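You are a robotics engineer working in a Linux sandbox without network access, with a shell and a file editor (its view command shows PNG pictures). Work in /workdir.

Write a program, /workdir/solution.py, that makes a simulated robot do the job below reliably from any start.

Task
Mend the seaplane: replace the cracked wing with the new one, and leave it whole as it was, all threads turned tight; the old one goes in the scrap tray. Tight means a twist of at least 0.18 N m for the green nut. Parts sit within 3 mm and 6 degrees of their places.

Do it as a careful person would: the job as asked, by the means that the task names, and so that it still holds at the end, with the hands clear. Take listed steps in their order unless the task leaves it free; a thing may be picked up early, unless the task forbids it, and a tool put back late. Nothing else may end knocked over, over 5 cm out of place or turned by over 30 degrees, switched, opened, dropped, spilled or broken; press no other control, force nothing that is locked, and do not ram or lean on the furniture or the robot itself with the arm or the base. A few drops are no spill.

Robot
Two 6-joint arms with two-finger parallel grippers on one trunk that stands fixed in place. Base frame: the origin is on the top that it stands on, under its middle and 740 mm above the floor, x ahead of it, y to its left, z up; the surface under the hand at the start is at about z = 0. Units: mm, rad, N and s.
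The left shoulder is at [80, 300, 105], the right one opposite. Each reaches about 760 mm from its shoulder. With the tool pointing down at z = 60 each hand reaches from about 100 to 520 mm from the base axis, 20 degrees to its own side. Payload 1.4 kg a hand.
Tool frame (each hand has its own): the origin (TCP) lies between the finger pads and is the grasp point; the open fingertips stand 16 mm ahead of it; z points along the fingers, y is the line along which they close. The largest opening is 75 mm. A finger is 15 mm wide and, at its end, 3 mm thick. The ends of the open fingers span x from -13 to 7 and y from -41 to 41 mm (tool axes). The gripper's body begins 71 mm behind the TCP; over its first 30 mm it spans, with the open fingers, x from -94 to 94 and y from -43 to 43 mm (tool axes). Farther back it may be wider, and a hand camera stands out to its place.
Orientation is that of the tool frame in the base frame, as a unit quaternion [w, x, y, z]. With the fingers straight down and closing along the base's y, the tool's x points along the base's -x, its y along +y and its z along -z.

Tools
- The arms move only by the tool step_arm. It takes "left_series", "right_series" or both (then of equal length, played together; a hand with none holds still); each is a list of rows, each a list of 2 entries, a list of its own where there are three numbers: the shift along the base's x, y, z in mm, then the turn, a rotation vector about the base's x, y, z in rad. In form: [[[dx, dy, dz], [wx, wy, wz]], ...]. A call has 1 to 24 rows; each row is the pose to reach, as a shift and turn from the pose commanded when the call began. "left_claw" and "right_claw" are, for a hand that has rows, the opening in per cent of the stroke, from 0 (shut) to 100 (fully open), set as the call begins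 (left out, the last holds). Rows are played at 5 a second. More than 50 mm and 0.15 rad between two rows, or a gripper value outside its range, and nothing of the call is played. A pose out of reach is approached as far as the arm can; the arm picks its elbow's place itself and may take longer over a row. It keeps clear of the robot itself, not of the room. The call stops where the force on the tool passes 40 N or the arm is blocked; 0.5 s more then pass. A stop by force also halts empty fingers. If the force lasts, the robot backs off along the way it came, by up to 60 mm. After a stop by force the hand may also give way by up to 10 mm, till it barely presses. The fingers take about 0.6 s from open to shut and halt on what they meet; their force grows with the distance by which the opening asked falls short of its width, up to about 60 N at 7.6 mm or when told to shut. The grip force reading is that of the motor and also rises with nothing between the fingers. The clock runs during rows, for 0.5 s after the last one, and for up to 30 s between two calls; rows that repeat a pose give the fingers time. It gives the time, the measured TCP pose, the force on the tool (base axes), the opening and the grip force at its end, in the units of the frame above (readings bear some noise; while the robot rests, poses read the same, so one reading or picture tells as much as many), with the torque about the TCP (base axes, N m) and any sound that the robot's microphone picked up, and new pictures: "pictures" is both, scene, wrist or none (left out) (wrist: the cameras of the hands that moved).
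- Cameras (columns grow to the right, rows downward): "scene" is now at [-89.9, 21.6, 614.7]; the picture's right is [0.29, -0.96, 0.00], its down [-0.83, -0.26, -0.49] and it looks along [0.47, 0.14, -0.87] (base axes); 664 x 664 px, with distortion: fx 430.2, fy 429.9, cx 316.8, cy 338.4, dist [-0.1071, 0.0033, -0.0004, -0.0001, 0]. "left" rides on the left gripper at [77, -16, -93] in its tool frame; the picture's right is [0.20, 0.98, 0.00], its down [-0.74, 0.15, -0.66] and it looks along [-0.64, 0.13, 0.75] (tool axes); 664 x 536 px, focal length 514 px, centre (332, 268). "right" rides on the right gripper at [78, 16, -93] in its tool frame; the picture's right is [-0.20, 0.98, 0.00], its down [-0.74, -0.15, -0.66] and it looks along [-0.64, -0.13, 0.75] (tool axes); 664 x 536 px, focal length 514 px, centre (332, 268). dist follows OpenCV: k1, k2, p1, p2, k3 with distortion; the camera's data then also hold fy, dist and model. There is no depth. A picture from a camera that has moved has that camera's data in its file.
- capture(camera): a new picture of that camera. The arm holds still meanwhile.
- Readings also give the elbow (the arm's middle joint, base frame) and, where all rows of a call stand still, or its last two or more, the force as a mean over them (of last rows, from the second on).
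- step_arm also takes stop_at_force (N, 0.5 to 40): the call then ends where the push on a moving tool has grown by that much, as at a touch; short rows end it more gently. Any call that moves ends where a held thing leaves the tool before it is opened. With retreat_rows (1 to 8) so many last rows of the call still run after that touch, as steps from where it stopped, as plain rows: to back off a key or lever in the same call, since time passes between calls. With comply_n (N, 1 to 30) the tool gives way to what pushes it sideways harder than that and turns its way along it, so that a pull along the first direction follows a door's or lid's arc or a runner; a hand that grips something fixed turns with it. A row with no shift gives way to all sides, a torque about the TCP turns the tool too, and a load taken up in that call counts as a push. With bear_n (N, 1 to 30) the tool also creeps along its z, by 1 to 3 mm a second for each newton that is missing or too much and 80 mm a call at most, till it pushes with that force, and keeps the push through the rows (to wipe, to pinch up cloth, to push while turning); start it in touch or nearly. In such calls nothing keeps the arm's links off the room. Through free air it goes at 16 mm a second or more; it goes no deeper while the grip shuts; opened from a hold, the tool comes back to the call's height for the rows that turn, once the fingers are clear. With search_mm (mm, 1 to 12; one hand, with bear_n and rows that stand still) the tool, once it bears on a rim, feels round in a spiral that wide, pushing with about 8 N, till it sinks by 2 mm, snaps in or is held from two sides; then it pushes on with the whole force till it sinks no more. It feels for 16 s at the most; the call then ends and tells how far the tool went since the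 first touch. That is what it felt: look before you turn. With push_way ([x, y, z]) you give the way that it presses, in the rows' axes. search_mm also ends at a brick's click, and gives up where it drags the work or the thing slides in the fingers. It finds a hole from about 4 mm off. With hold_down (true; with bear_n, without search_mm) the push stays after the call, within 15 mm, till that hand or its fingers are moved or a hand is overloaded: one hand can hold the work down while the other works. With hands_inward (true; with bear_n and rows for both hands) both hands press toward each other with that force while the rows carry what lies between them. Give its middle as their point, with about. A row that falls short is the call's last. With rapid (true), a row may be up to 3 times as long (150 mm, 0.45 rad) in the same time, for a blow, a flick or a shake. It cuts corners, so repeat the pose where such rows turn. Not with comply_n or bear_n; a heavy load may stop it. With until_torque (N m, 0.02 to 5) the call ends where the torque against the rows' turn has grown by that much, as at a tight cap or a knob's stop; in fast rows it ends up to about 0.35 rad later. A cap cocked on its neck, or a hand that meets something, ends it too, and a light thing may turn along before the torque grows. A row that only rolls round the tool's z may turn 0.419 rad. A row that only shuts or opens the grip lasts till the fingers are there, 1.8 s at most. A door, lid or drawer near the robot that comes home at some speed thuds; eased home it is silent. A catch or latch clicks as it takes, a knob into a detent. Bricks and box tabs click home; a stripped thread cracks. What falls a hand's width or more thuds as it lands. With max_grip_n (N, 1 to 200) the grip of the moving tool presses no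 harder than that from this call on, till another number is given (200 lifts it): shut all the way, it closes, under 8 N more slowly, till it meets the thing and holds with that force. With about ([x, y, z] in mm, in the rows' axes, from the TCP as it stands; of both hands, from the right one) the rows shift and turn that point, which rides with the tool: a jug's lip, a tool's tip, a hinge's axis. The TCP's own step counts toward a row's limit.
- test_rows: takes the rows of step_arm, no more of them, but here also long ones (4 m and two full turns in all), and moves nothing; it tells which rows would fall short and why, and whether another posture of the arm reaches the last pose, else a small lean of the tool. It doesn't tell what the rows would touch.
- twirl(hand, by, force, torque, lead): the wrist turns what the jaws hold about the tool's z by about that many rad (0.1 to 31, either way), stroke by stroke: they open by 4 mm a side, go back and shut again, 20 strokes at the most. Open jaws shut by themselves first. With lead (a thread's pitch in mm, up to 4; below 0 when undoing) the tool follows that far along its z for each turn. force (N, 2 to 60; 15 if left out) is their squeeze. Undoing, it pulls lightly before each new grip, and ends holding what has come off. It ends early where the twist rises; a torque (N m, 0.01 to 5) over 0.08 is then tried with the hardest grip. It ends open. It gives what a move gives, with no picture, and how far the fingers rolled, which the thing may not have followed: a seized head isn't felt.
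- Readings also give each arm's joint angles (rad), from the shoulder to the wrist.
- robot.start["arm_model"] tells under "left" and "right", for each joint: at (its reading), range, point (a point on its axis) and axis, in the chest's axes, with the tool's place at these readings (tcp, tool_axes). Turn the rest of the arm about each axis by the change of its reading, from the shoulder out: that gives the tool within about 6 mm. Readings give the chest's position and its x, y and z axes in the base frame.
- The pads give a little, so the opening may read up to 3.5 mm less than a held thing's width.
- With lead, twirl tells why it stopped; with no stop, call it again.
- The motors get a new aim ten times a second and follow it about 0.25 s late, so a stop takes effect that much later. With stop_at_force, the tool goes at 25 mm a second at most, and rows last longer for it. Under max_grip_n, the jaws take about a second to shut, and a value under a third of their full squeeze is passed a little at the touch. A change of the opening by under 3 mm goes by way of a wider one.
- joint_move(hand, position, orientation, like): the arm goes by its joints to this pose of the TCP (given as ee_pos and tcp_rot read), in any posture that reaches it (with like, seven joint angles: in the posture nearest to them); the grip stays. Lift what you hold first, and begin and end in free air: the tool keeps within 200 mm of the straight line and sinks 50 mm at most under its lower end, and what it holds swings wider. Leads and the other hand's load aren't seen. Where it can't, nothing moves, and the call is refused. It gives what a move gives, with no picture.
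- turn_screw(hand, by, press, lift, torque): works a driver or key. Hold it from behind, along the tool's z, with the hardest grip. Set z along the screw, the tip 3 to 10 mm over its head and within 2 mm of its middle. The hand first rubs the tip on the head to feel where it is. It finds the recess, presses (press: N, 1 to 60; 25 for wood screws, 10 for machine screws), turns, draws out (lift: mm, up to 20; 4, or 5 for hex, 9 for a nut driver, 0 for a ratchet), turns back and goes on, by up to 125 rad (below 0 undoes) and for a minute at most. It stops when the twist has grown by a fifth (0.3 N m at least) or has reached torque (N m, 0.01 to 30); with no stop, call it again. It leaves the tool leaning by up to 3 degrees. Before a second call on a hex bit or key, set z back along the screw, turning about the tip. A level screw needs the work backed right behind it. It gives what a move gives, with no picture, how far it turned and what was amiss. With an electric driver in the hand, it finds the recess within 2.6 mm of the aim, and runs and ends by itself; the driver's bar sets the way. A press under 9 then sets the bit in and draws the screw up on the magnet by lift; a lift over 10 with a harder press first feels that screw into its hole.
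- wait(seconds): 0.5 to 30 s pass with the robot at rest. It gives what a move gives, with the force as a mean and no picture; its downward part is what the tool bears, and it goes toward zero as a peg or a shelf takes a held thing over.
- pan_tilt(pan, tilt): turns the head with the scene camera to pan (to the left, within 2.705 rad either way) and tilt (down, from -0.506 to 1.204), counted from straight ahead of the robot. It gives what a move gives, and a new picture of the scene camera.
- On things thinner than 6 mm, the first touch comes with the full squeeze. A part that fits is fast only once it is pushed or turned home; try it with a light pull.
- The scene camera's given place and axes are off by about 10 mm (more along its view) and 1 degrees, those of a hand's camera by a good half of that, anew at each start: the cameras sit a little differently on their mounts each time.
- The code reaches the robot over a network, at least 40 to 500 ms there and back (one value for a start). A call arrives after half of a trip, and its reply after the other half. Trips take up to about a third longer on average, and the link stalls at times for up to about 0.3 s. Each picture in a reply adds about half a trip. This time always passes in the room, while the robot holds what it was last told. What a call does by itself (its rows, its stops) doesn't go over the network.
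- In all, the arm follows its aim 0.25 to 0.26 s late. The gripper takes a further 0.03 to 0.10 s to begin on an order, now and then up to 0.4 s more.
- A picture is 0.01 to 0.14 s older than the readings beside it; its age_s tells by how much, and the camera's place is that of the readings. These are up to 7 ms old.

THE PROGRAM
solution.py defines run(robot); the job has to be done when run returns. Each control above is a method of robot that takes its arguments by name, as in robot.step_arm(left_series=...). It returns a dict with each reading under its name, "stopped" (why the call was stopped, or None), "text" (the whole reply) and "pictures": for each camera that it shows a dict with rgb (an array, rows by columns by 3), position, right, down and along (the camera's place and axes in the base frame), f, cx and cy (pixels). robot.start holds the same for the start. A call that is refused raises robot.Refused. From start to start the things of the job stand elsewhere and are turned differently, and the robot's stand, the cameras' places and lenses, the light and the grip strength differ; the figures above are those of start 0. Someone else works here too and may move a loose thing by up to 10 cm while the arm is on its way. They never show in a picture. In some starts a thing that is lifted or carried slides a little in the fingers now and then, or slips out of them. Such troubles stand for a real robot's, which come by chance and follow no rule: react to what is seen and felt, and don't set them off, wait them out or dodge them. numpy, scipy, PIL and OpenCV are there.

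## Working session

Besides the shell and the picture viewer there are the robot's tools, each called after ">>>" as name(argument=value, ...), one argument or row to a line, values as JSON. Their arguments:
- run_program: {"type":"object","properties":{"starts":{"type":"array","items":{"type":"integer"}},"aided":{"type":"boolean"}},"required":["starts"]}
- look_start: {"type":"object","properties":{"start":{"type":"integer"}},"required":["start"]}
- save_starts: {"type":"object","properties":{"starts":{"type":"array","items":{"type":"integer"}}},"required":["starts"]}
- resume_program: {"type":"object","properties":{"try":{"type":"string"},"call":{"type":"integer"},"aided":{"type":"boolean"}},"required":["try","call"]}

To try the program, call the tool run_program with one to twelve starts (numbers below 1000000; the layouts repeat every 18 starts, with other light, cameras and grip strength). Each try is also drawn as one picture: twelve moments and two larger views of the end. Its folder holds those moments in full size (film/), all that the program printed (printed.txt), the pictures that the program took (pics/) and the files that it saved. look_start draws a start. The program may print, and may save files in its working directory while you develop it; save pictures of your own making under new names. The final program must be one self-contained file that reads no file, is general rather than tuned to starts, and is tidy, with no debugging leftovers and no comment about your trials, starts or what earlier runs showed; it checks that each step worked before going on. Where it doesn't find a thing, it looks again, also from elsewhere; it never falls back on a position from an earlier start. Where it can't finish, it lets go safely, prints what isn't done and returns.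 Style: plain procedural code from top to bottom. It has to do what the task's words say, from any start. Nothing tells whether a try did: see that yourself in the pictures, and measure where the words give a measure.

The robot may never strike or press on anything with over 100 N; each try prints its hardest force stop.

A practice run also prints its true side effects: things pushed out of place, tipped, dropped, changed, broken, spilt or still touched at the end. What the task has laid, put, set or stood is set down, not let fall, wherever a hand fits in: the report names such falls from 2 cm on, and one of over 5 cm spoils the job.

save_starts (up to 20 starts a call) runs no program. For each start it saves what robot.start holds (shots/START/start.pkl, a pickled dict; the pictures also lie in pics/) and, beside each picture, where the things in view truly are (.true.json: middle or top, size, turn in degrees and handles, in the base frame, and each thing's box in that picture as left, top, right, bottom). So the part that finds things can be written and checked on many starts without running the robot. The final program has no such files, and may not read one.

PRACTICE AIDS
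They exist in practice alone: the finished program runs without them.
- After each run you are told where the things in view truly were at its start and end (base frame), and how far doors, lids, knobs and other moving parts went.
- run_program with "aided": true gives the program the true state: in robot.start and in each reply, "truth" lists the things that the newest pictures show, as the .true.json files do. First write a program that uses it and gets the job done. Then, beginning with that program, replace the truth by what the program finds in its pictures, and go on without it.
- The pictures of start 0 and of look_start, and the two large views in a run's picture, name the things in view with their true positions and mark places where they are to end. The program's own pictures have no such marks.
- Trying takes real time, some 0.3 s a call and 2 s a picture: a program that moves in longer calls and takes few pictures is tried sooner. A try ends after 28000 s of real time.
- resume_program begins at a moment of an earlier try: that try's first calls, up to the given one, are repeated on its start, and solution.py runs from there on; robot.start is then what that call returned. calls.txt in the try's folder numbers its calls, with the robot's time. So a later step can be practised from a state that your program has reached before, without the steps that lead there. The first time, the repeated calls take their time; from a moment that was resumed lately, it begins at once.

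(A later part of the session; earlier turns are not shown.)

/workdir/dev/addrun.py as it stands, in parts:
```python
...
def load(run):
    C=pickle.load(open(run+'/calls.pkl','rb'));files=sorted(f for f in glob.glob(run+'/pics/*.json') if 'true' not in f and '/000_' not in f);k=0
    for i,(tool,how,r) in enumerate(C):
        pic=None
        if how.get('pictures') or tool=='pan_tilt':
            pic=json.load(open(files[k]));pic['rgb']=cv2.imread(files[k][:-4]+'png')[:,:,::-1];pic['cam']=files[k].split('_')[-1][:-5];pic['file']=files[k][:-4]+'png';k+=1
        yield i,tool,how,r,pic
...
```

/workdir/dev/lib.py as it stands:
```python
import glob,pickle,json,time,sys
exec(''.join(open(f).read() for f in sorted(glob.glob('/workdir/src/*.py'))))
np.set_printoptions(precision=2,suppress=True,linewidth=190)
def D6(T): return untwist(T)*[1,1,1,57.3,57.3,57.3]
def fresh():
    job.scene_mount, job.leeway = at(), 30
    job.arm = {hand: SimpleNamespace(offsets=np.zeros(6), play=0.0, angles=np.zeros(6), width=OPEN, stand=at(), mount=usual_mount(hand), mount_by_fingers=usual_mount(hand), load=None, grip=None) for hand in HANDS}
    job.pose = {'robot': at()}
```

>>> run_program(
  starts=[0,1,7,15,16,3],
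  aided=true,
)

```text
start 0: the program ran to its end; ended at 938 s after 395 calls; force stops 0; side effects: sp roof is still touched; picture: runs/017_start0/film.png
truly, at the start (base frame, mm): seaplane body middle [259.0, 82.0, 70.0], turned -70.0 degrees; new wing middle [385.0, 329.0, 19.0], turned 33.0 degrees; cabin block middle [228.0, 71.0, 100.0], turned -70.0 degrees; yellow wing middle [228.0, 71.0, 123.0], turned -70.0 degrees; green nut middle [217.0, 102.0, 136.0], turned -70.0 degrees; green nut middle [239.0, 40.0, 136.0], turned -70.0 degrees; cracked wing middle [228.0, 71.0, 77.0], turned -70.0 degrees; scrap top [355.0, -120.0, 4.0], turned -90.0 degrees; wing rest middle [385.0, 329.0, 7.0], turned -57.0 degrees; scrap tray middle [355.0, -120.0, 14.0], turned -90.0 degrees; seaplane leaflet middle [645.0, 175.0, 133.0], turned -87.0 degrees
truly, at the end (base frame, mm): seaplane body middle [199.0, 49.0, 70.0], turned 24.0 degrees; new wing middle [385.0, 329.0, 19.0], turned 33.0 degrees; cabin block middle [212.0, 18.0, 100.0], turned 24.0 degrees; yellow wing middle [212.0, 19.0, 154.0], turned 24.0 degrees; green nut middle [401.0, 235.0, 8.0], turned 60.0 degrees; green nut middle [459.0, 195.0, 8.0], turned 149.0 degrees; cracked wing middle [212.0, 18.0, 77.0], turned 24.0 degrees; scrap top [355.0, -121.0, 4.0], turned -90.0 degrees; scrap tray middle [355.0, -121.0, 14.0], turned -90.0 degrees; wing rest middle [385.0, 329.0, 7.0], turned -57.0 degrees
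EXC <run_path>.Stuck: there is no free spot for the yellow wing

start 1: the program ran to its end; ended at 184 s after 69 calls; force stops 0; side effects: sp nut1 is still touched; sp nut0 is still touched; picture: runs/017_start1/film.png
truly, at the start (base frame, mm): seaplane body middle [213.0, -7.0, 70.0], turned -91.0 degrees; new wing middle [233.0, 191.0, 19.0], turned 5.0 degrees; cabin block middle [180.0, -6.0, 100.0], turned -91.0 degrees; yellow wing middle [180.0, -6.0, 123.0], turned -91.0 degrees; green nut middle [181.0, 27.0, 136.0], turned -91.0 degrees; green nut middle [179.0, -39.0, 136.0], turned -91.0 degrees; cracked wing middle [180.0, -6.0, 77.0], turned -91.0 degrees; scrap top [355.0, -220.0, 4.0], turned -90.0 degrees; scrap tray middle [355.0, -220.0, 14.0], turned -90.0 degrees; wing rest middle [233.0, 191.0, 7.0], turned -85.0 degrees; seaplane leaflet middle [663.0, -27.0, 133.0], turned -90.0 degrees
truly, at the end (base frame, mm): seaplane body middle [216.0, 2.0, 70.0], turned -121.0 degrees; new wing middle [233.0, 191.0, 19.0], turned 5.0 degrees; cabin block middle [187.0, 19.0, 100.0], turned -121.0 degrees; yellow wing middle [187.0, 19.0, 123.0], turned -121.0 degrees; green nut middle [205.0, 48.0, 138.0], turned -133.0 degrees; green nut middle [170.0, -9.0, 136.0], turned -121.0 degrees; cracked wing middle [188.0, 19.0, 77.0], turned -121.0 degrees; scrap top [355.0, -220.0, 4.0], turned -90.0 degrees; wing rest middle [233.0, 191.0, 7.0], turned -85.0 degrees; scrap tray middle [355.0, -220.0, 14.0], turned -90.0 degrees
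EXC Refused: row 1 steps farther than a row can; nothing moved

start 7: the program ran to its end; ended at 867 s after 406 calls; force stops 0; side effects: sp roof is still touched; picture: runs/017_start7/film.png
truly, at the start (base frame, mm): seaplane body middle [349.0, 31.0, 70.0], turned -63.0 degrees; new wing middle [294.0, 267.0, 19.0], turned -14.0 degrees; cabin block middle [319.0, 16.0, 100.0], turned -63.0 degrees; yellow wing middle [319.0, 16.0, 123.0], turned -63.0 degrees; green nut middle [304.0, 46.0, 136.0], turned -63.0 degrees; green nut middle [334.0, -13.0, 136.0], turned -63.0 degrees; cracked wing middle [319.0, 16.0, 77.0], turned -63.0 degrees; scrap top [355.0, -170.0, 4.0], turned -90.0 degrees; wing rest middle [294.0, 267.0, 7.0], turned -104.0 degrees; scrap tray middle [355.0, -170.0, 14.0], turned -90.0 degrees; seaplane leaflet middle [638.0, 88.0, 133.0], turned -89.0 degrees
truly, at the end (base frame, mm): seaplane body middle [241.0, 75.0, 70.0], turned 101.0 degrees; new wing middle [294.0, 267.0, 19.0], turned -14.0 degrees; cabin block middle [273.0, 81.0, 100.0], turned 101.0 degrees; yellow wing middle [272.0, 82.0, 155.0], turned 101.0 degrees; green nut middle [426.0, 328.0, 8.0], turned -119.0 degrees; green nut middle [367.0, 366.0, 8.0], turned 151.0 degrees; cracked wing middle [273.0, 81.0, 77.0], turned 101.0 degrees; scrap top [355.0, -170.0, 4.0], turned -90.0 degrees; wing rest middle [294.0, 267.0, 7.0], turned -104.0 degrees; scrap tray middle [355.0, -170.0, 14.0], turned -90.0 degrees; seaplane leaflet middle [638.0, 88.0, 133.0], turned -89.0 degrees
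EXC <run_path>.Stuck: there is no free spot for the yellow wing

start 15: the program ran to its end; ended at 615 s after 296 calls; force stops 0; side effects: none; picture: runs/017_start15/film.png
truly, at the start (base frame, mm): seaplane body middle [384.0, -106.0, 70.0], turned -101.0 degrees; new wing middle [221.0, 155.0, 19.0], turned 0.0 degrees; cabin block middle [352.0, -100.0, 100.0], turned -101.0 degrees; yellow wing middle [352.0, -100.0, 123.0], turned -101.0 degrees; green nut middle [358.0, -67.0, 136.0], turned -101.0 degrees; green nut middle [346.0, -132.0, 136.0], turned -101.0 degrees; cracked wing middle [352.0, -100.0, 77.0], turned -101.0 degrees; scrap top [355.0, -270.0, 4.0], turned -90.0 degrees; scrap tray middle [355.0, -270.0, 14.0], turned -90.0 degrees; wing rest middle [221.0, 155.0, 7.0], turned -90.0 degrees; seaplane leaflet middle [646.0, -41.0, 133.0], turned -94.0 degrees
truly, at the end (base frame, mm): seaplane body middle [370.0, -62.0, 70.0], turned 22.0 degrees; new wing middle [221.0, 155.0, 19.0], turned 0.0 degrees; cabin block middle [383.0, -93.0, 100.0], turned 22.0 degrees; yellow wing middle [383.0, -93.0, 123.0], turned 22.0 degrees; green nut middle [352.0, -105.0, 148.0], turned -39.0 degrees; green nut middle [413.0, -81.0, 136.0], turned 1.0 degrees; cracked wing middle [383.0, -93.0, 77.0], turned 22.0 degrees; scrap top [355.0, -270.0, 4.0], turned -90.0 degrees; scrap tray middle [355.0, -270.0, 14.0], turned -90.0 degrees
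EXC Refused: row 1 steps farther than a row can; nothing moved

start 16: the program ran to its end; ended at 417 s after 197 calls; force stops 0; side effects: none; picture: runs/017_start16/film.png
truly, at the start (base frame, mm): seaplane body middle [339.0, 93.0, 70.0], turned -129.0 degrees; new wing middle [285.0, 331.0, 19.0], turned -20.0 degrees; cabin block middle [313.0, 114.0, 100.0], turned -129.0 degrees; yellow wing middle [313.0, 114.0, 123.0], turned -129.0 degrees; green nut middle [333.0, 140.0, 136.0], turned -129.0 degrees; green nut middle [292.0, 88.0, 136.0], turned -129.0 degrees; cracked wing middle [313.0, 114.0, 77.0], turned -129.0 degrees; scrap top [305.0, -120.0, 4.0], turned -90.0 degrees; wing rest middle [285.0, 331.0, 7.0], turned -110.0 degrees; scrap tray middle [305.0, -120.0, 14.0], turned -90.0 degrees; seaplane leaflet middle [602.0, 63.0, 133.0], turned -89.0 degrees
truly, at the end (base frame, mm): seaplane body middle [321.0, 186.0, 70.0], turned 14.0 degrees; new wing middle [285.0, 331.0, 19.0], turned -20.0 degrees; yellow wing middle [329.0, 154.0, 123.0], turned 14.0 degrees; green nut middle [318.0, 149.0, 141.0], turned -86.0 degrees; green nut middle [361.0, 162.0, 136.0], turned 14.0 degrees; cracked wing middle [329.0, 154.0, 77.0], turned 14.0 degrees; scrap top [305.0, -120.0, 4.0], turned -90.0 degrees; wing rest middle [285.0, 331.0, 7.0], turned -110.0 degrees
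EXC <run_path>.Stuck: the seaplane was not found again

start 3: the program ran to its end; ended at 41 s after 16 calls; force stops 0; side effects: none; picture: runs/017_start3/film.png
truly, at the start (base frame, mm): seaplane body middle [321.0, 38.0, 70.0], turned -79.0 degrees; new wing middle [380.0, 294.0, 19.0], turned 0.0 degrees; cabin block middle [289.0, 31.0, 100.0], turned -79.0 degrees; yellow wing middle [289.0, 31.0, 123.0], turned -79.0 degrees; green nut middle [282.0, 64.0, 136.0], turned -79.0 degrees; green nut middle [295.0, -1.0, 136.0], turned -79.0 degrees; cracked wing middle [289.0, 31.0, 77.0], turned -79.0 degrees; scrap top [355.0, -170.0, 4.0], turned -90.0 degrees; wing rest middle [380.0, 294.0, 7.0], turned -90.0 degrees; scrap tray middle [355.0, -170.0, 14.0], turned -90.0 degrees; seaplane leaflet middle [654.0, -31.0, 133.0], turned -88.0 degrees
truly, at the end (base frame, mm): seaplane body middle [321.0, 38.0, 70.0], turned -79.0 degrees; new wing middle [380.0, 294.0, 19.0], turned 0.0 degrees; cabin block middle [289.0, 31.0, 100.0], turned -79.0 degrees; yellow wing middle [289.0, 31.0, 123.0], turned -79.0 degrees; green nut middle [282.0, 64.0, 136.0], turned -79.0 degrees; green nut middle [295.0, -1.0, 136.0], turned -79.0 degrees; cracked wing middle [289.0, 31.0, 77.0], turned -79.0 degrees; scrap top [355.0, -170.0, 4.0], turned -90.0 degrees; wing rest middle [380.0, 294.0, 7.0], turned -90.0 degrees; scrap tray middle [355.0, -170.0, 14.0], turned -90.0 degrees
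EXC <run_path>.Stuck: the left hand has no free way
```

```bash
cd /workdir/runs; for d in 017*; do echo $d; grep -e ===== -e END -e '^Stuck' -e 'Error' $d/log.txt | tail -3 | cut -c1-150; done
```

```text
017_start0
[179] ===== 2 unscrew second nut sim 443.4 real 399
[380] ===== 3 take_off yellow wing sim 901.7 real 825
[395] END real 851 cpu 28 sim 937.0
017_start1
[0] ===== 0 survey sim 0.0 real 0
[44] ===== 1 unscrew first nut sim 128.3 real 98
[68] END real 163 cpu 18 sim 184.1
017_start15
[0] ===== 0 survey sim 0.0 real 0
[41] ===== 1 unscrew first nut sim 114.0 real 97
[295] END real 732 cpu 30 sim 614.6
017_start16
[0] ===== 0 survey sim 0.0 real 0
[40] ===== 1 unscrew first nut sim 104.2 real 94
[197] END real 427 cpu 28 sim 416.9
017_start3
[0] ===== 0 survey sim 0.0 real 0
[16] END real 50 cpu 5 sim 40.6
017_start7
[356] ===== 2 unscrew second nut sim 774.9 real 790
[392] ===== 3 take_off yellow wing sim 842.1 real 851
[406] END real 874 cpu 57 sim 867.0
```

```bash
cd /workdir/runs; for s in 0 16 1; do echo start $s; grep -e 'sight_on_studs' -e ===== -e RAISED -e 'choose_turner' 017_start$s/log.txt | sed 's/sight_on_studs = //; s/  */ /g' | cut -c1-110 | head -48; done
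```

```text
start 0
[0] ===== 0 survey sim 0.0 real 0
[39] ===== 1 unscrew first nut sim 117.0 real 86
[39] choose_turner = (left,0.00) 
[42] True AT [-33. -0. 136. -0.1 0. ] z 135.96 drift [-0.8 -0.2 0. -0. 0. ]
[44] True AT [-33. 0. 135.9 0.1 0. ] z 135.95 drift [-0.7 0.2 0. 0.1 0. ]
[54] True AT [-33. -0. 136.8 179.5 0. ] z 136.79 drift [-0.3 0.2 0. 1.2 0. ]
[65] True AT [-33. -0. 137.8 0.3 0. ] z 137.77 drift [-0.5 0.6 0. 1.3 0. ]
[73] True AT [ -33. -0. 138.8 -178.8 0. ] z 138.76 drift [-1.5 0.8 0. 0.7 0. ]
[84] True AT [-33. -0. 139.8 0.8 0. ] z 139.77 drift [-2.1 1.4 0. 1.1 0. ]
[92] True AT [ -33. -0. 140.8 -178.8 0. ] z 140.79 drift [-2.6 1.2 0. 1. 0. ]
[101] True AT [-33. -0. 141.8 0.6 0. ] z 141.81 drift [-2. 0.1 0. 1.9 0. ]
[109] True AT [-33. -0. 142.8 179.3 0. ] z 142.81 drift [-2.8 0.5 0. 3.4 0. ]
[118] True AT [-33. -0. 143.8 -1.2 0. ] z 143.79 drift [-3.8 -0.9 0. 4.2 0. ]
[128] True AT [-33. -0. 144.8 178.4 0. ] z 144.82 drift [-4.1 0.4 0. 4.9 0. ]
[139] True AT [-33. -0. 145.8 -0.8 0. ] z 145.80 drift [-4.6 0.7 0. 4.7 0. ]
[148] True AT [-33. -0. 146.8 179.6 0. ] z 146.79 drift [-5.8 1.9 0. 3.8 0. ]
[157] True AT [-33. -0. 147.6 -0.8 0. ] z 147.60 drift [-6.1 1.7 0. 3.8 0. ]
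[179] ===== 2 unscrew second nut sim 443.4 real 399
[179] choose_turner = (left,0.07) 
[182] True AT [ 33. 0. 136.1 0.1 0. ] z 136.05 drift [-6.3 0.7 0. 4.1 0. ]
[184] True AT [ 33. 0. 136. 0.1 0. ] z 135.96 drift [-6.3 -0.1 0. 3.8 0. ]
[191] True AT [ 33. 0. 136.8 -179.9 0. ] z 136.81 drift [-5.4 -1.5 0. 4.1 0. ]
[202] True AT [ 33. 0. 137.8 -1.1 0. ] z 137.81 drift [-3.4 -2.8 0. 5.3 0. ]
[210] True AT [ 33. 0. 138.8 178. 0. ] z 138.77 drift [-2. -3.8 0. 6.6 0. ]
[221] True AT [ 33. 0. 139.7 -1.9 0. ] z 139.73 drift [-2. -4.1 0. 6.7 0. ]
[232] True AT [ 33. 0. 140.6 176.7 0. ] z 140.64 drift [-0.3 -4.6 0. 7.8 0. ]
[240] False AT [ 33. 0. 140.6 176.7 0. ] z 140.64 drift [-0.5 -6.4 0. 7.8 0. ]
[248] True AT [ 33. 0. 140.6 -25.1 0. ] z 140.56 drift [ 0.6 -6.7 0. 7.6 0. ]
[248] choose_turner = (left,0.07) 
[250] True AT [ 33. 0. 140.8 -24.6 0. ] z 140.81 drift [-0. -6.2 0. 7.7 0. ]
[252] True AT [ 33. 0. 140.9 35.6 0. ] z 140.90 drift [-0.6 -6.1 0. 7.7 0. ]
[262] True AT [ 33. 0. 141.6 -145.5 0. ] z 141.61 drift [ 1.3 -6.1 0. 8.6 0. ]
[273] True AT [ 33. 0. 142.7 30.8 0. ] z 142.70 drift [ 4.9 -6.6 0. 12. 0. ]
[279] True AT [ 33. 0. 142.7 18.5 0. ] z 142.70 drift [ 3.7 -6.8 0. 12.1 0. ]
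[287] True AT [ 33. 0. 143.3 -162.1 0. ] z 143.26 drift [ 3.9 -7.2 0. 12.9 0. ]
[298] True AT [ 33. 0. 144.2 15.9 0. ] z 144.22 drift [ 6. -6.3 0. 15.4 0. ]
[305] True AT [ 33. 0. 144.7 -10.4 0. ] z 144.66 drift [ 7.2 -7.3 0. 15.3 0. ]
[315] True AT [ 33. 0. 145.3 170.1 0. ] z 145.32 drift [ 7.1 -6.9 0. 15.2 0. ]
[323] True AT [ 33. 0. 146.3 -9.4 0. ] z 146.33 drift [ 7.1 -7.5 0. 15.2 0. ]
[331] True AT [ 33. 0. 147.3 169.8 0. ] z 147.31 drift [ 7.6 -7.1 0. 15.9 0. ]
[339] True AT [ 33. 0. 147.6 -10.8 0. ] z 147.61 drift [ 7.5 -6.9 0. 15.9 0. ]
[345] False AT [ 33. 0. 147.6 -10.8 0. ] z 147.61 drift [ 7.5 -8.1 0. 15.8 0. ]
[353] True AT [ 33. 0. 147.6 19.1 0. ] z 147.62 drift [ 8.9 -8. 0. 15.7 0. ]
[353] choose_turner = (left,0.07) 
[355] True AT [ 33. 0. 148.1 19.4 0. ] z 148.10 drift [ 7.9 -8. 0. 15.9 0. ]
[357] True AT [ 33. 0. 147.9 19.4 0. ] z 147.90 drift [ 7.9 -7.6 0. 15.8 0. ]
[380] ===== 3 take_off yellow wing sim 901.7 real 825
[395] choose_spot RAISED Stuck('there is no free spot for the yellow wing')
start 16
[0] ===== 0 survey sim 0.0 real 0
[40] ===== 1 unscrew first nut sim 104.2 real 94
[40] choose_turner = (left,0.07) 
[43] True AT [-33. 0. 136.1 0.2 0. ] z 136.06 drift [ 0.2 0.2 0. -0.1 0. ]
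[45] True AT [-33. 0. 136. -0. 0.] z 136.03 drift [-0.2 0.1 0. 0. 0. ]
[52] True AT [-33. -0. 136.9 179.6 0. ] z 136.89 drift [-0. 0.3 0. 0.8 0. ]
[63] True AT [-33. -0. 137.8 -1.3 0. ] z 137.82 drift [ 1.2 -0.9 0. 2.4 0. ]
[73] True AT [-33. -0. 138.9 178.2 0. ] z 138.87 drift [ 1.9 -1.8 0. 3.8 0. ]
[84] True AT [-33. -0. 139.8 -2.8 0. ] z 139.83 drift [ 2.9 -3.2 0. 5.1 0. ]
[94] True AT [-33. -0. 140.8 175.5 0. ] z 140.83 drift [ 5.5 -5.3 0. 7.1 0. ]
[104] True AT [-33. -0. 141.9 -7.5 0. ] z 141.88 drift [ 6.9 -7. 0. 9. 0. ]
[115] True AT [-33. -0. 142.9 171.1 0. ] z 142.90 drift [ 6.5 -7.9 0. 9.4 0. ]
[124] True AT [-33. -0. 143.8 -10.2 0. ] z 143.78 drift [ 7.4 -9.5 0. 11.3 0. ]
[135] True AT [-33. -0. 144.9 166.6 0. ] z 144.90 drift [ 10.2 -11.7 0. 15.3 0. ]
[145] True AT [-33. -0. 145.8 -16.4 0. ] z 145.81 drift [ 11.9 -14.2 0. 18.4 0. ]
[156] True AT [-33. -0. 146.8 157.4 0. ] z 146.84 drift [ 13.4 -16.4 0. 20.6 0. ]
[167] True AT [-33. -0. 147.6 -25.5 0. ] z 147.57 drift [ 15.8 -17.5 0. 22.7 0. ]
[173] True AT [-33. -0. 147.7 -2. 0. ] z 147.68 drift [ 15.8 -17.9 0. 22.6 0. ]
[190] False AT [-33.1 0.8 148. 119.4 0. ] z 148.00 drift [ 15.8 -17.9 0. 22.6 0. ]
[197] refind_plane RAISED Stuck('the seaplane was not found again')
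[197] recover RAISED Stuck('the seaplane was not found again')
start 1
[0] ===== 0 survey sim 0.0 real 0
[44] ===== 1 unscrew first nut sim 128.3 real 98
[44] choose_turner = (left,0.07) 
[47] True AT [-33. 0. 136. 0.5 0. ] z 136.00 drift [-0.3 -0.3 0. -0.2 0. ]
[49] True AT [-33. -0. 136. 0.4 0. ] z 136.02 drift [-0.4 -0.2 0. 0. 0. ]
[56] True AT [-33. -0. 136.8 176.7 0. ] z 136.75 drift [-1.5 1.8 0. 3.9 0. ]
[67] True AT [-33. 0. 137.7 -4.4 0. ] z 137.71 drift [-0.7 1.4 0. 4.3 0. ]
[68] roll RAISED Refused('row 1 steps farther than a row can; nothing moved')
```

```bash
cd /workdir/runs; awk -F'[][]' '$2>=232 && $2<=241' 017_start0/log.txt | sed 's/  */ /g' | cut -c1-200; echo; awk -F'[][]' '$2>=357 && $2<=380' 017_start0/log.txt | sed 's/  */ /g' | cut -c1-220 | head -24;  echo; awk -F'[][]' '$2>=173 && $2<=191' 017_start16/log.txt | sed 's/  */ /g' | cut -c1-220 | head -40; echo;  awk -F'[][]' '$2>=67 && $2<=69' 017_start1/log.txt | sed 's/  */ /g' | cut -c1-220 | head -12
```

```text
[232] TRUTH {'seaplane b': [(252, 84, 70, -62, 0)], 'cabin bloc': [(223, 69, 100, -62, 0)], 'yellow win': [(223, 68, 123, -62, 0)], 'green nut': [(401, 235, 8, 60, 0), (238, 39, 141, 114, 0)], 'cracke
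[232] fit#83 n4 r33 288/354=0.81 d [ 1.6 -0.7 0. 0.1 -0. 1.1] sd [0.1 0.1 0.1 0.1 0.1 0.1]
[232] fit#84 n1 r10 39/48=0.81 d [ 0.1 0. -0.1 0. -0. -1.4] sd [0.1 0.1 0.2 0.2 0.2 1.1]
[232] sight_on_studs = True AT [ 33. 0. 140.6 176.7 0. ] z 140.64 drift [-0.3 -4.6 0. 7.8 0. ]
[234] roll = None l [229.6 46.4 150.8 25.8 4.3] F[-1.6 2.8 -2.6] Mz 0.01 w44.4 err[-0.8 2.8 -0.7 0.6] spare 7
[235] glide = None l [229. 43.4 152.1 25. 4. ] F[-0.7 2.3 -1.3] Mz -0.03 w44.4 err[-1.5 -0.2 0.6 0.3] spare 7
[236] glide = None l [229.4 43.8 152. 24.9 3.9] F[-0.5 -0.8 0.1] Mz 0.02 w44.4 err[-1. 0.2 0.5 0.4] spare 7
[237] glide = None l [229.4 43.7 151.7 25.2 3.9] F[-1.4 2.1 -1.8] Mz 0.03 w44.4 err[-1. 0.1 0.2 0.3] spare 7
[238] close_on = False l [229.6 43.9 151.8 25.3 3.9] F[-0.7 1.3 0.4] Mz -0.03 w29.6
[240] TRUTH {'seaplane b': [(252, 84, 70, -63, 0)], 'cabin bloc': [(223, 68, 100, -62, 0)], 'green nut': [(401, 235, 8, 60, 0), (238, 39, 141, 92, 0)], 'cracked wi': [(223, 68, 77, -62, 0)]}
[240] fit#85 n4 r34 216/273=0.79 d [-0.4 -1.7 0. 0.1 -0.1 -0.1] sd [0.2 0.2 0.2 0.1 0.1 0.1]
[240] fit#86 n1 r10 13/48=0.27 d [ 0. -0. 0.1 0. -0. -18.8] sd [0.1 0.1 0.4 0.2 0.2 2.6]
[240] fit#87 n1 r10 15/48=0.31 d [ 0. 0. 0. 0. -0. -1.9] sd [0.1 0.1 0.3 0.2 0.2 2.2]
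[240] fit#88 n1 r10 14/48=0.29 d [ 0. -0. -0. -0. -0. 17.2] sd [0.1 0.1 0.3 0.2 0.2 2.2]
[240] fit#89 n1 r10 2/48=0.04 d [ 0. -0. 1.2 0. -0. -6.2] sd [0.1 0.1 0.7 0.2 0.2 3.6]
[240] fit#90 n1 r10 6/48=0.12 d [ 0. -0. 1.3 0. -0. -7.8] sd [0.1 0.1 0.4 0.2 0.2 2.8]
[240] fit#91 n1 r10 6/48=0.12 d [ 0. -0. 1.7 -0. 0. 9.8] sd [0.1 0.1 0.5 0.2 0.2 3.3]
[240] fit#92 n1 r10 8/48=0.17 d [ -0. 0. -0.9 -0. 0. -10.6] sd [0.1 0.1 0.5 0.2 0.2 2.6]
[240] fit#93 n1 r10 16/48=0.33 d [-0. -0. -1.2 -0. 0. -4.8] sd [0.1 0.1 0.3 0.2 0.2 2.2]
[240] fit#94 n1 r10 13/48=0.27 d [-0. 0. -1.2 -0. 0. 14. ] sd [0.1 0.1 0.4 0.2 0.2 2.1]
[240] fit#95 n1 r10 4/48=0.08 d [-0. -0. -0.3 0. -0. 0.6] sd [0.1 0.1 1.1 0.2 0.2 2.7]
[240] fit#96 n1 r10 3/45=0.07 d [-0. -0. -0.6 0. -0. 19.2] sd [0.1 0.1 1.2 0.2 0.2 4.4]
[240] fit#97 n1 r10 2/48=0.04 d [ 0. -0. -0.1 0. -0. 0.1] sd [0.1 0.1 1.5 0.2 0.2 3.3]
[240] sight_on_studs = False AT [ 33. 0. 140.6 176.7 0. ] z 140.64 drift [-0.5 -6.4 0. 7.8 0. ]
[240] recover second nut

[357] fit#182 n4 r35 130/192=0.68 d [ 0.1 0.3 -0.2 0.1 -0.1 -0. ] sd [0.3 0.3 0.3 0.1 0.1 0.1]
[357] fit#183 n1 r10 37/45=0.82 d [ 0.2 0. -0.2 0. -0. -0.1] sd [0.1 0.1 0.2 0.2 0.2 1.1]
[357] sight_on_studs = True AT [ 33. 0. 147.9 19.4 0. ] z 147.90 drift [ 7.9 -7.6 0. 15.8 0. ]
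[358] roll = None l [232.6 38.4 157.4 55.8 3.6] F[0.3 0.2 0.3] Mz 0.00 w44.2 err[-1.4 0.6 -1.4 0.7] spare 7
[359] glide = None l [233.8 37.9 157.6 55.7 3.9] F[-0.2 -0.2 -0.2] Mz 0.01 w44.2 err[-0.2 0.2 -1.1 0.5] spare 7
[360] glide = None l [234.5 37.5 158.9 55.9 4.1] F[0.4 0.2 0.8] Mz -0.01 w44.2 err[ 0.5 -0.3 0.1 0.2] spare 7
[361] close_on = True l [233.9 37.9 159.7 56.2 4.2] F[ 0.3 0. -0.4] Mz 0.03 w26.3
[362] roll = None l [229.3 36.1 159.4 135.9 3.8] F[-4.4 2.8 0.4] Mz -0.12 w26.3 err[-2.8 -2.2 0.5 1.4] spare 8
[363] glide = None l [230.9 36.8 159.6 137.5 4. ] F[-1.9 2.7 -0.1] Mz -0.19 w26.3 err[-1.2 -1.5 0.2 0.4] spare 8
[363] lift_free left second nut 9
[364] glide = None l [233.9 36.8 164.8 137.8 3.5] F[-1.1 -0.1 -1.8] Mz -0.04 w26.3 err[ 3. -0. -3.8 0.7] spare 6
[365] glide = None l [233. 38.1 170.9 137.9 4.6] F[-1.1 1.5 -1.9] Mz 0.00 w26.3 err[2.1 1.3 2.3 0.8] spare 6
[366] glide = None l [231.8 39.4 170.3 137.8 4.3] F[ 0.5 -0.6 1.1] Mz -0.01 w26.3 err[0.9 2.5 1.7 0.6] spare 6
[367] glide = None l [231.5 38.3 169.6 137.7 4.2] F[ 0. 0.3 -0.2] Mz 0.00 w26.3 err[0.6 1.5 1. 0.3] spare 6
[368] TRUTH {'seaplane b': [(199, 49, 70, 24, 0)], 'cabin bloc': [(212, 18, 100, 24, 0)], 'yellow win': [(212, 18, 123, 24, 0)], 'green nut': [(401, 235, 8, 60, 0), (243, 34, 158, 106, 1)], 'cracked wi': [(212, 18, 77, 2
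[368] fit#184 n4 r34 4/177=0.02 d [ 0.9 -2.3 -0.1 0.5 -0.2 0.2] sd [2.6 3.2 4.7 1.4 1.4 2.4]
[369] fit#185 n4 r11 14/615=0.02 d [ 1.7 3.5 2.4 -0.3 0.7 -1.8] sd [2.4 3.2 4.6 1.5 1.3 1.8]
[369] fit#186 n4 r24 435/539=0.81 d [20.2 10.8 0. -0.1 -0.3 18. ] sd [0.7 0.4 1.1 0.3 0.2 0.1]
[369] plane_stands = True 
[370] glide = None l [231.4 37.2 177.8 137.5 5.3] F[ 2.4 -3. 1.3] Mz 0.02 w26.3 err[ 0.1 -1.1 -3.8 0.9] spare 5
[370] put_aside left
[370] choose_spot = [450. 200. 8. 90. 0.] 
[370] lay_down left [450. 200. 8. 90. 0.]
[371] travel = None l [ 446.6 197.8 67.7 -180. 4.3] F[ 1.6 -0.5 2.1] Mz -0.03 w26.2 err[-2.4 -2.3 3.2 0.4] spare 20

[173] TRUTH {'green nut': [(298, 144, 148, -168, 0), (280, 81, 136, -106, 0)]}
[173] fit#70 n5 r31 264/290=0.91 d [-0.2 -0.4 0.3 0.1 -0. -0.1] sd [0.2 0.1 0.1 0.1 0.1 0.1]
[173] fit#71 n1 r10 40/48=0.83 d [ 0. -0. 0.1 -0. -0. 23.4] sd [0.1 0.1 0.2 0.2 0.2 1. ]
[173] sight_on_studs = True AT [-33. -0. 147.7 -2. 0. ] z 147.68 drift [ 15.8 -17.9 0. 22.6 0. ]
[174] roll = None l [295.8 138.7 159.2 41.1 4. ] F[ 1.9 -0.5 0.7] Mz 0.05 w43.9 err[ 2.3 -2.3 0.6 0.7] spare 4
[175] glide = None l [293.3 140.3 157.6 41.3 4.1] F[ 0.1 0.3 -1. ] Mz 0.00 w43.9 err[-0.3 -0.7 -0.9 0.1] spare 4
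[176] glide = None l [292.9 140.6 157.7 41.3 4.2] F[ 0.8 0.1 -0.1] Mz 0.01 w43.9 err[-0.6 -0.5 -0.8 0.3] spare 4
[177] glide = None l [292.3 141.1 158.1 41.2 4.2] F[-0.3 -1.3 1. ] Mz -0.03 w43.9 err[-1.2 0.1 -0.4 0.4] spare 4
[178] close_on = True l [292.7 141.3 158.6 41.3 4. ] F[ 0.2 -0.3 0. ] Mz -0.01 w26.2
[179] roll = None l [296.2 141.3 158.7 161.3 4.7] F[ 2.1 -2.2 1. ] Mz -0.18 w26.2 err[ 3.8 0.8 -0.1 1.7] spare 8
[180] glide = None l [294.8 140.7 158.5 163.2 4.6] F[ 0.8 0.8 -0.8] Mz -0.22 w26.2 err[ 2.3 0.1 -0.2 0.7] spare 8
[180] lift_free left first nut 9
[181] glide = None l [288.4 143.6 164.7 163.8 3.1] F[-2.6 1.9 -1.9] Mz -0.05 w26.2 err[-6.3 2.9 -2.8 1.6] spare 6
[182] glide = None l [293.8 139.8 172.3 163.8 4.7] F[-3.4 1.9 -4. ] Mz 0.00 w26.2 err[-1. -0.8 4.8 0.7] spare 6
[183] glide = None l [294.9 139.6 168.2 163.5 4.8] F[ 1.9 -0.6 2.5] Mz -0.06 w26.2 err[ 0.2 -1.1 0.7 0.5] spare 6
[184] TRUTH {'seaplane b': [(321, 186, 70, 14, 0)], 'cabin bloc': [(329, 154, 100, 14, 0)], 'yellow win': [(329, 154, 123, 14, 0)], 'green nut': [(301, 144, 157, -46, 0), (361, 162, 136, 14, 0)], 'cracked wi': [(329, 154
[184] fit#72 n5 r33 6/224=0.03 d [-0.6 -2. 2. 0.4 -0.1 1.7] sd [3. 3.6 3.8 1.5 1.4 2.5]
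[185] fit#73 n5 r10 21/640=0.03 d [-2.9 -3.4 -2. 0.5 0.5 -4.7] sd [2.5 2.2 4.5 1.2 1.3 1.2]
[185] plane_stands = False 
[186] glide = None l [295.1 140.4 164.2 163.2 4.4] F[ 0.3 -1.4 1.1] Mz 0.02 w26.2 err[ 0.4 -0.3 1.2 0.3] spare 7
[187] glide = None l [294.3 141.1 159.5 163.4 4.1] F[ 0.8 -0.4 1. ] Mz 0.00 w26.2 err[-0.5 0.5 -1. 0.5] spare 8
[188] glide = None l [293.7 140.7 159.4 163.3 4.7] F[ 1.5 -0.6 -0.1] Mz -0.04 w26.2 err[-1.1 0. 0.9 0.2] spare 8
[190] TRUTH {'green nut': [(318, 149, 141, -86, 90), (361, 162, 136, 14, 0)]}
[190] fit#74 n5 r34 4/238=0.02 d [-1.3 -3. -0.1 0. -0. -0.6] sd [0.6 1.7 0.6 0.2 0.2 2.8]
[190] sight_on_studs = False AT [-33.1 0.8 148. 119.4 0. ] z 148.00 drift [ 15.8 -17.9 0. 22.6 0. ]
[190] recover first nut

[67] TRUTH {'seaplane b': [(213, -4, 70, -87, 0)], 'cabin bloc': [(179, -6, 100, -87, 0)], 'yellow win': [(179, -6, 123, -87, 0)], 'green nut': [(178, 27, 138, -92, 0), (181, -39, 136, -87, 0)], 'cracked wi': [(179, -6, 
[67] fit#37 n5 r36 295/336=0.88 d [ 0.7 -0.5 -0. 0.3 -0. 0.4] sd [0.1 0.1 0.1 0.1 0.1 0.1]
[67] fit#38 n1 r10 41/48=0.85 d [-0.1 -0. -0. 0. 0. -1. ] sd [0.1 0.1 0.2 0.2 0.2 1. ]
[67] sight_on_studs = True AT [-33. 0. 137.7 -4.4 0. ] z 137.71 drift [-0.7 1.4 0. 4.3 0. ]
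[68] roll RAISED Refused('row 1 steps farther than a row can; nothing moved')
[68] Traceback (most recent call last):
[68] END real 163 cpu 18 sim 184.1
```

```bash
cd /workdir && cat > dev/calls.py <<'E'
exec(open('/workdir/dev/lib.py').read())
C=pickle.load(open(f'/workdir/runs/{sys.argv[1]}/calls.pkl','rb'))
for i in range(int(sys.argv[2]),min(len(C),int(sys.argv[3]))+1):
    tool,how,r=C[i-1];h='left' if 'left_series' in how else 'right';rows=how.get(h+'_series',[[[0]*3]*2])
    print(i,tool[:4],len(rows),'last',np.ravel(rows[-1]),'t',r['time_s'],'pos',r[h+'_ee_pos'],'q',np.degrees(r[h+'_joint angles']).round(1),'F',r[h+'_force'],'M',r[h+'_moment'],r[h+'_grip_width'],r['stopped'] or '')
E
python3 dev/calls.py 017_start1 56 68;  python3 dev/calls.py 017_start0 229 239; awk -F'[][]' '$2>=167 && $2<=172' runs/017_start16/log.txt | sed 's/  */ /g' | cut -c1-220 | grep -v fit
```

```text
56 step 1 last [0. 0. 0. 0. 0. 0.] t 156.9 pos [179.4, 20.2, 150.4] q [62.1  8.4  0.  89.1 78.8 94.4 60.1] F [0.1, 0.0, -0.5] M [-0.01, 0.04, -0.06] 44.2 
57 step 23 last [ 0.6  -2.73  2.62  0.07 -0.08 -2.89] t 162.5 pos [185.2, 15.8, 152.9] q [ 71.9   5.7   0.   91.6  80.7  85.4 -94.9] F [0.3, -4.2, 1.5] M [0.07, 0.01, 0.0] 44.2 
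58 step 2 last [-5.42  1.44  0.25  0.01 -0.03 -0.27] t 163.7 pos [178.1, 17.1, 152.6] q [  73.4    3.3    0.    94.6   81.1   86.8 -109. ] F [0.6, -1.3, -0.8] M [-0.07, 0.0, -0.02] 44.2 
59 step 1 last [ 0.6  -0.32  0.55 -0.   -0.   -0.  ] t 164.6 pos [179.2, 17.2, 152.3] q [  73.2    3.3    0.    94.6   81.    86.8 -109.1] F [0.1, -0.2, 0.3] M [0.01, 0.01, 0.0] 44.2 
60 step 1 last [ 0.55  0.03  0.85 -0.   -0.    0.  ] t 165.5 pos [179.4, 17.5, 152.3] q [  73.2    3.3    0.    94.6   81.1   86.9 -109.2] F [-0.2, -0.4, -0.4] M [-0.06, 0.03, -0.01] 44.2 
61 step 1 last [ 0.38 -0.26  0.85 -0.   -0.    0.  ] t 166.5 pos [180.1, 17.7, 153.9] q [  73.     3.1    0.    94.4   81.1   86.9 -109.2] F [-0.7, -1.3, 0.2] M [-0.01, 0.02, -0.02] 44.2 
62 step 3 last [0. 0. 0. 0. 0. 0.] t 168.6 pos [180.4, 17.6, 155.0] q [  73.1    3.1    0.    94.2   81.3   87.1 -109.2] F [0.9, 0.5, -0.1] M [0.12, 0.07, 0.02] 27.1 
63 step 23 last [-1.59  2.24 -3.77 -0.08  0.1   2.89] t 174.0 pos [173.8, 20.1, 153.0] q [63.2  9.5  0.  87.2 79.1 92.5 46.1] F [-0.2, -0.4, 0.9] M [-0.28, -0.01, -0.04] 26.4 
64 step 2 last [ 4.77 -0.43 -1.84 -0.01 -0.02  0.26] t 175.1 pos [174.3, 19.9, 153.0] q [62.5  7.9  0.  89.1 79.1 93.6 60.1] F [-0.1, -2.7, 5.7] M [0.13, 0.0, -0.03] 26.3 
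65 step 1 last [ 4.58 -0.07  0.05  0.   -0.01  0.01] t 176.0 pos [174.8, 20.3, 152.6] q [62.5  8.   0.  89.1 79.2 93.8 60.4] F [-1.9, 1.5, 0.9] M [0.05, 0.04, -0.05] 26.3 
66 step 3 last [0. 0. 0. 0. 0. 0.] t 177.6 pos [182.7, 22.1, 150.7] q [62.1  8.2  0.  89.1 78.8 95.7 60.4] F [-0.6, 0.9, -0.1] M [0.0, 0.08, 0.0] 44.3 
67 step 1 last [0. 0. 0. 0. 0. 0.] t 178.5 pos [182.7, 22.0, 150.7] q [62.1  8.2  0.  89.1 78.8 95.7 60.4] F [0.0, -0.1, 0.4] M [0.0, 0.07, -0.03] 44.3 
68 step 23 last [-3.11 -5.07  3.23  0.1  -0.07 -2.91] t 184.1 pos [187.4, 7.7, 156.1] q [ 71.8   6.3   0.   90.4  79.7  85.2 -94.2] F [0.8, -1.1, 0.8] M [-0.09, 0.02, 0.29] 44.7 
229 step 2 last [ 2.88  1.39 -1.15  0.    0.01  0.26] t 561.0 pos [234.8, 31.4, 158.1] q [50.1  8.6  0.  87.6 80.  91.8 80.4] F [2.1, -4.1, 4.6] M [0.2, 0.04, -0.08] 26.4 
230 step 1 last [ 1.39  1.53 -0.09  0.01 -0.   -0.  ] t 562.1 pos [235.0, 31.7, 157.7] q [50.1  8.6  0.  87.7 79.9 91.9 80.4] F [-0.5, -1.9, 1.4] M [0.13, 0.13, -0.02] 26.4 
231 step 3 last [0. 0. 0. 0. 0. 0.] t 564.1 pos [236.0, 32.5, 157.2] q [50.1  8.6  0.  87.7 79.9 92.4 80.4] F [-0.7, -0.8, 0.4] M [-0.04, 0.03, -0.04] 44.4 
232 step 1 last [0. 0. 0. 0. 0. 0.] t 565.2 pos [236.1, 32.5, 157.1] q [50.1  8.6  0.  87.7 79.9 92.4 80.4] F [0.4, -1.4, -0.2] M [-0.02, 0.03, -0.02] 44.4 
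233 step 23 last [-4.14  6.15 -1.73  0.01 -0.16 -2.89] t 571.1 pos [237.5, 39.4, 152.3] q [ 60.    8.    0.   88.9  78.6  83.6 -74.9] F [1.3, -0.4, 0.6] M [0.0, -0.03, 0.01] 44.4 
234 step 2 last [-4.61 -0.45  3.23  0.01 -0.02 -0.26] t 572.5 pos [231.3, 41.0, 154.8] q [ 61.3   6.5   0.   90.1  81.   83.9 -88.6] F [-1.6, 2.8, -2.6] M [-0.08, -0.07, 0.01] 44.4 
235 step 1 last [ 0.71 -2.63  0.73 -0.   -0.01 -0.01] t 573.7 pos [230.6, 38.1, 156.2] q [ 61.9   6.6   0.   89.8  80.8  84.1 -88.7] F [-0.7, 2.3, -1.3] M [0.03, -0.03, -0.03] 44.4 
236 step 1 last [ 1.41  0.27 -0.67  0.    0.    0.01] t 574.8 pos [232.1, 39.1, 156.1] q [ 61.6   6.5   0.   89.8  80.8  84.2 -88.9] F [-0.5, -0.8, 0.1] M [0.04, -0.02, 0.02] 44.4 
237 step 1 last [ 0.92 -0.07 -0.57  0.    0.    0.01] t 576.0 pos [231.5, 38.6, 155.7] q [ 61.7   6.8   0.   89.7  81.   84.2 -88.6] F [-1.4, 2.1, -1.8] M [-0.02, -0.01, 0.03] 44.4 
238 step 3 last [0. 0. 0. 0. 0. 0.] t 578.5 pos [232.2, 39.2, 155.8] q [ 61.5   6.8   0.   89.7  80.9  84.2 -88.5] F [-0.7, 1.3, 0.4] M [-0.05, 0.0, -0.03] 29.6 
239 step 3 last [0. 0. 0. 0. 0. 0.] t 580.3 pos [232.1, 39.1, 155.8] q [ 61.5   6.8   0.   89.7  80.9  84.2 -88.5] F [-1.3, 0.8, -0.2] M [-0.03, 0.01, 0.02] 43.7 
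[167] TRUTH {'seaplane b': [(321, 103, 70, -106, 0)], 'cabin bloc': [(289, 112, 100, -106, 0)], 'yellow win': [(289, 112, 123, -106, 0)], 'green nut': [(298, 144, 148, -132, 0), (280, 81, 136, -106, 0)], 'cracked wi': [(
[167] sight_on_studs = True AT [-33. -0. 147.6 -25.5 0. ] z 147.57 drift [ 15.8 -17.5 0. 22.7 0. ]
[169] roll = None l [292.3 143.1 158.2 78. 3.7] F[-0.5 1.2 -0.6] Mz 0.06 w44.4 err[-0.9 1.9 -0.2 0.4] spare 6
[170] glide = None l [293.1 141.7 158.3 78.1 4.1] F[ 1.1 0.2 -1. ] Mz 0.02 w44.4 err[-0.1 0.6 -0.1 0.1] spare 6
[171] close_on = False l [293. 142.1 158.2 78. 4.1] F[ 0.5 -0.4 0.5] Mz -0.01 w29.7
```

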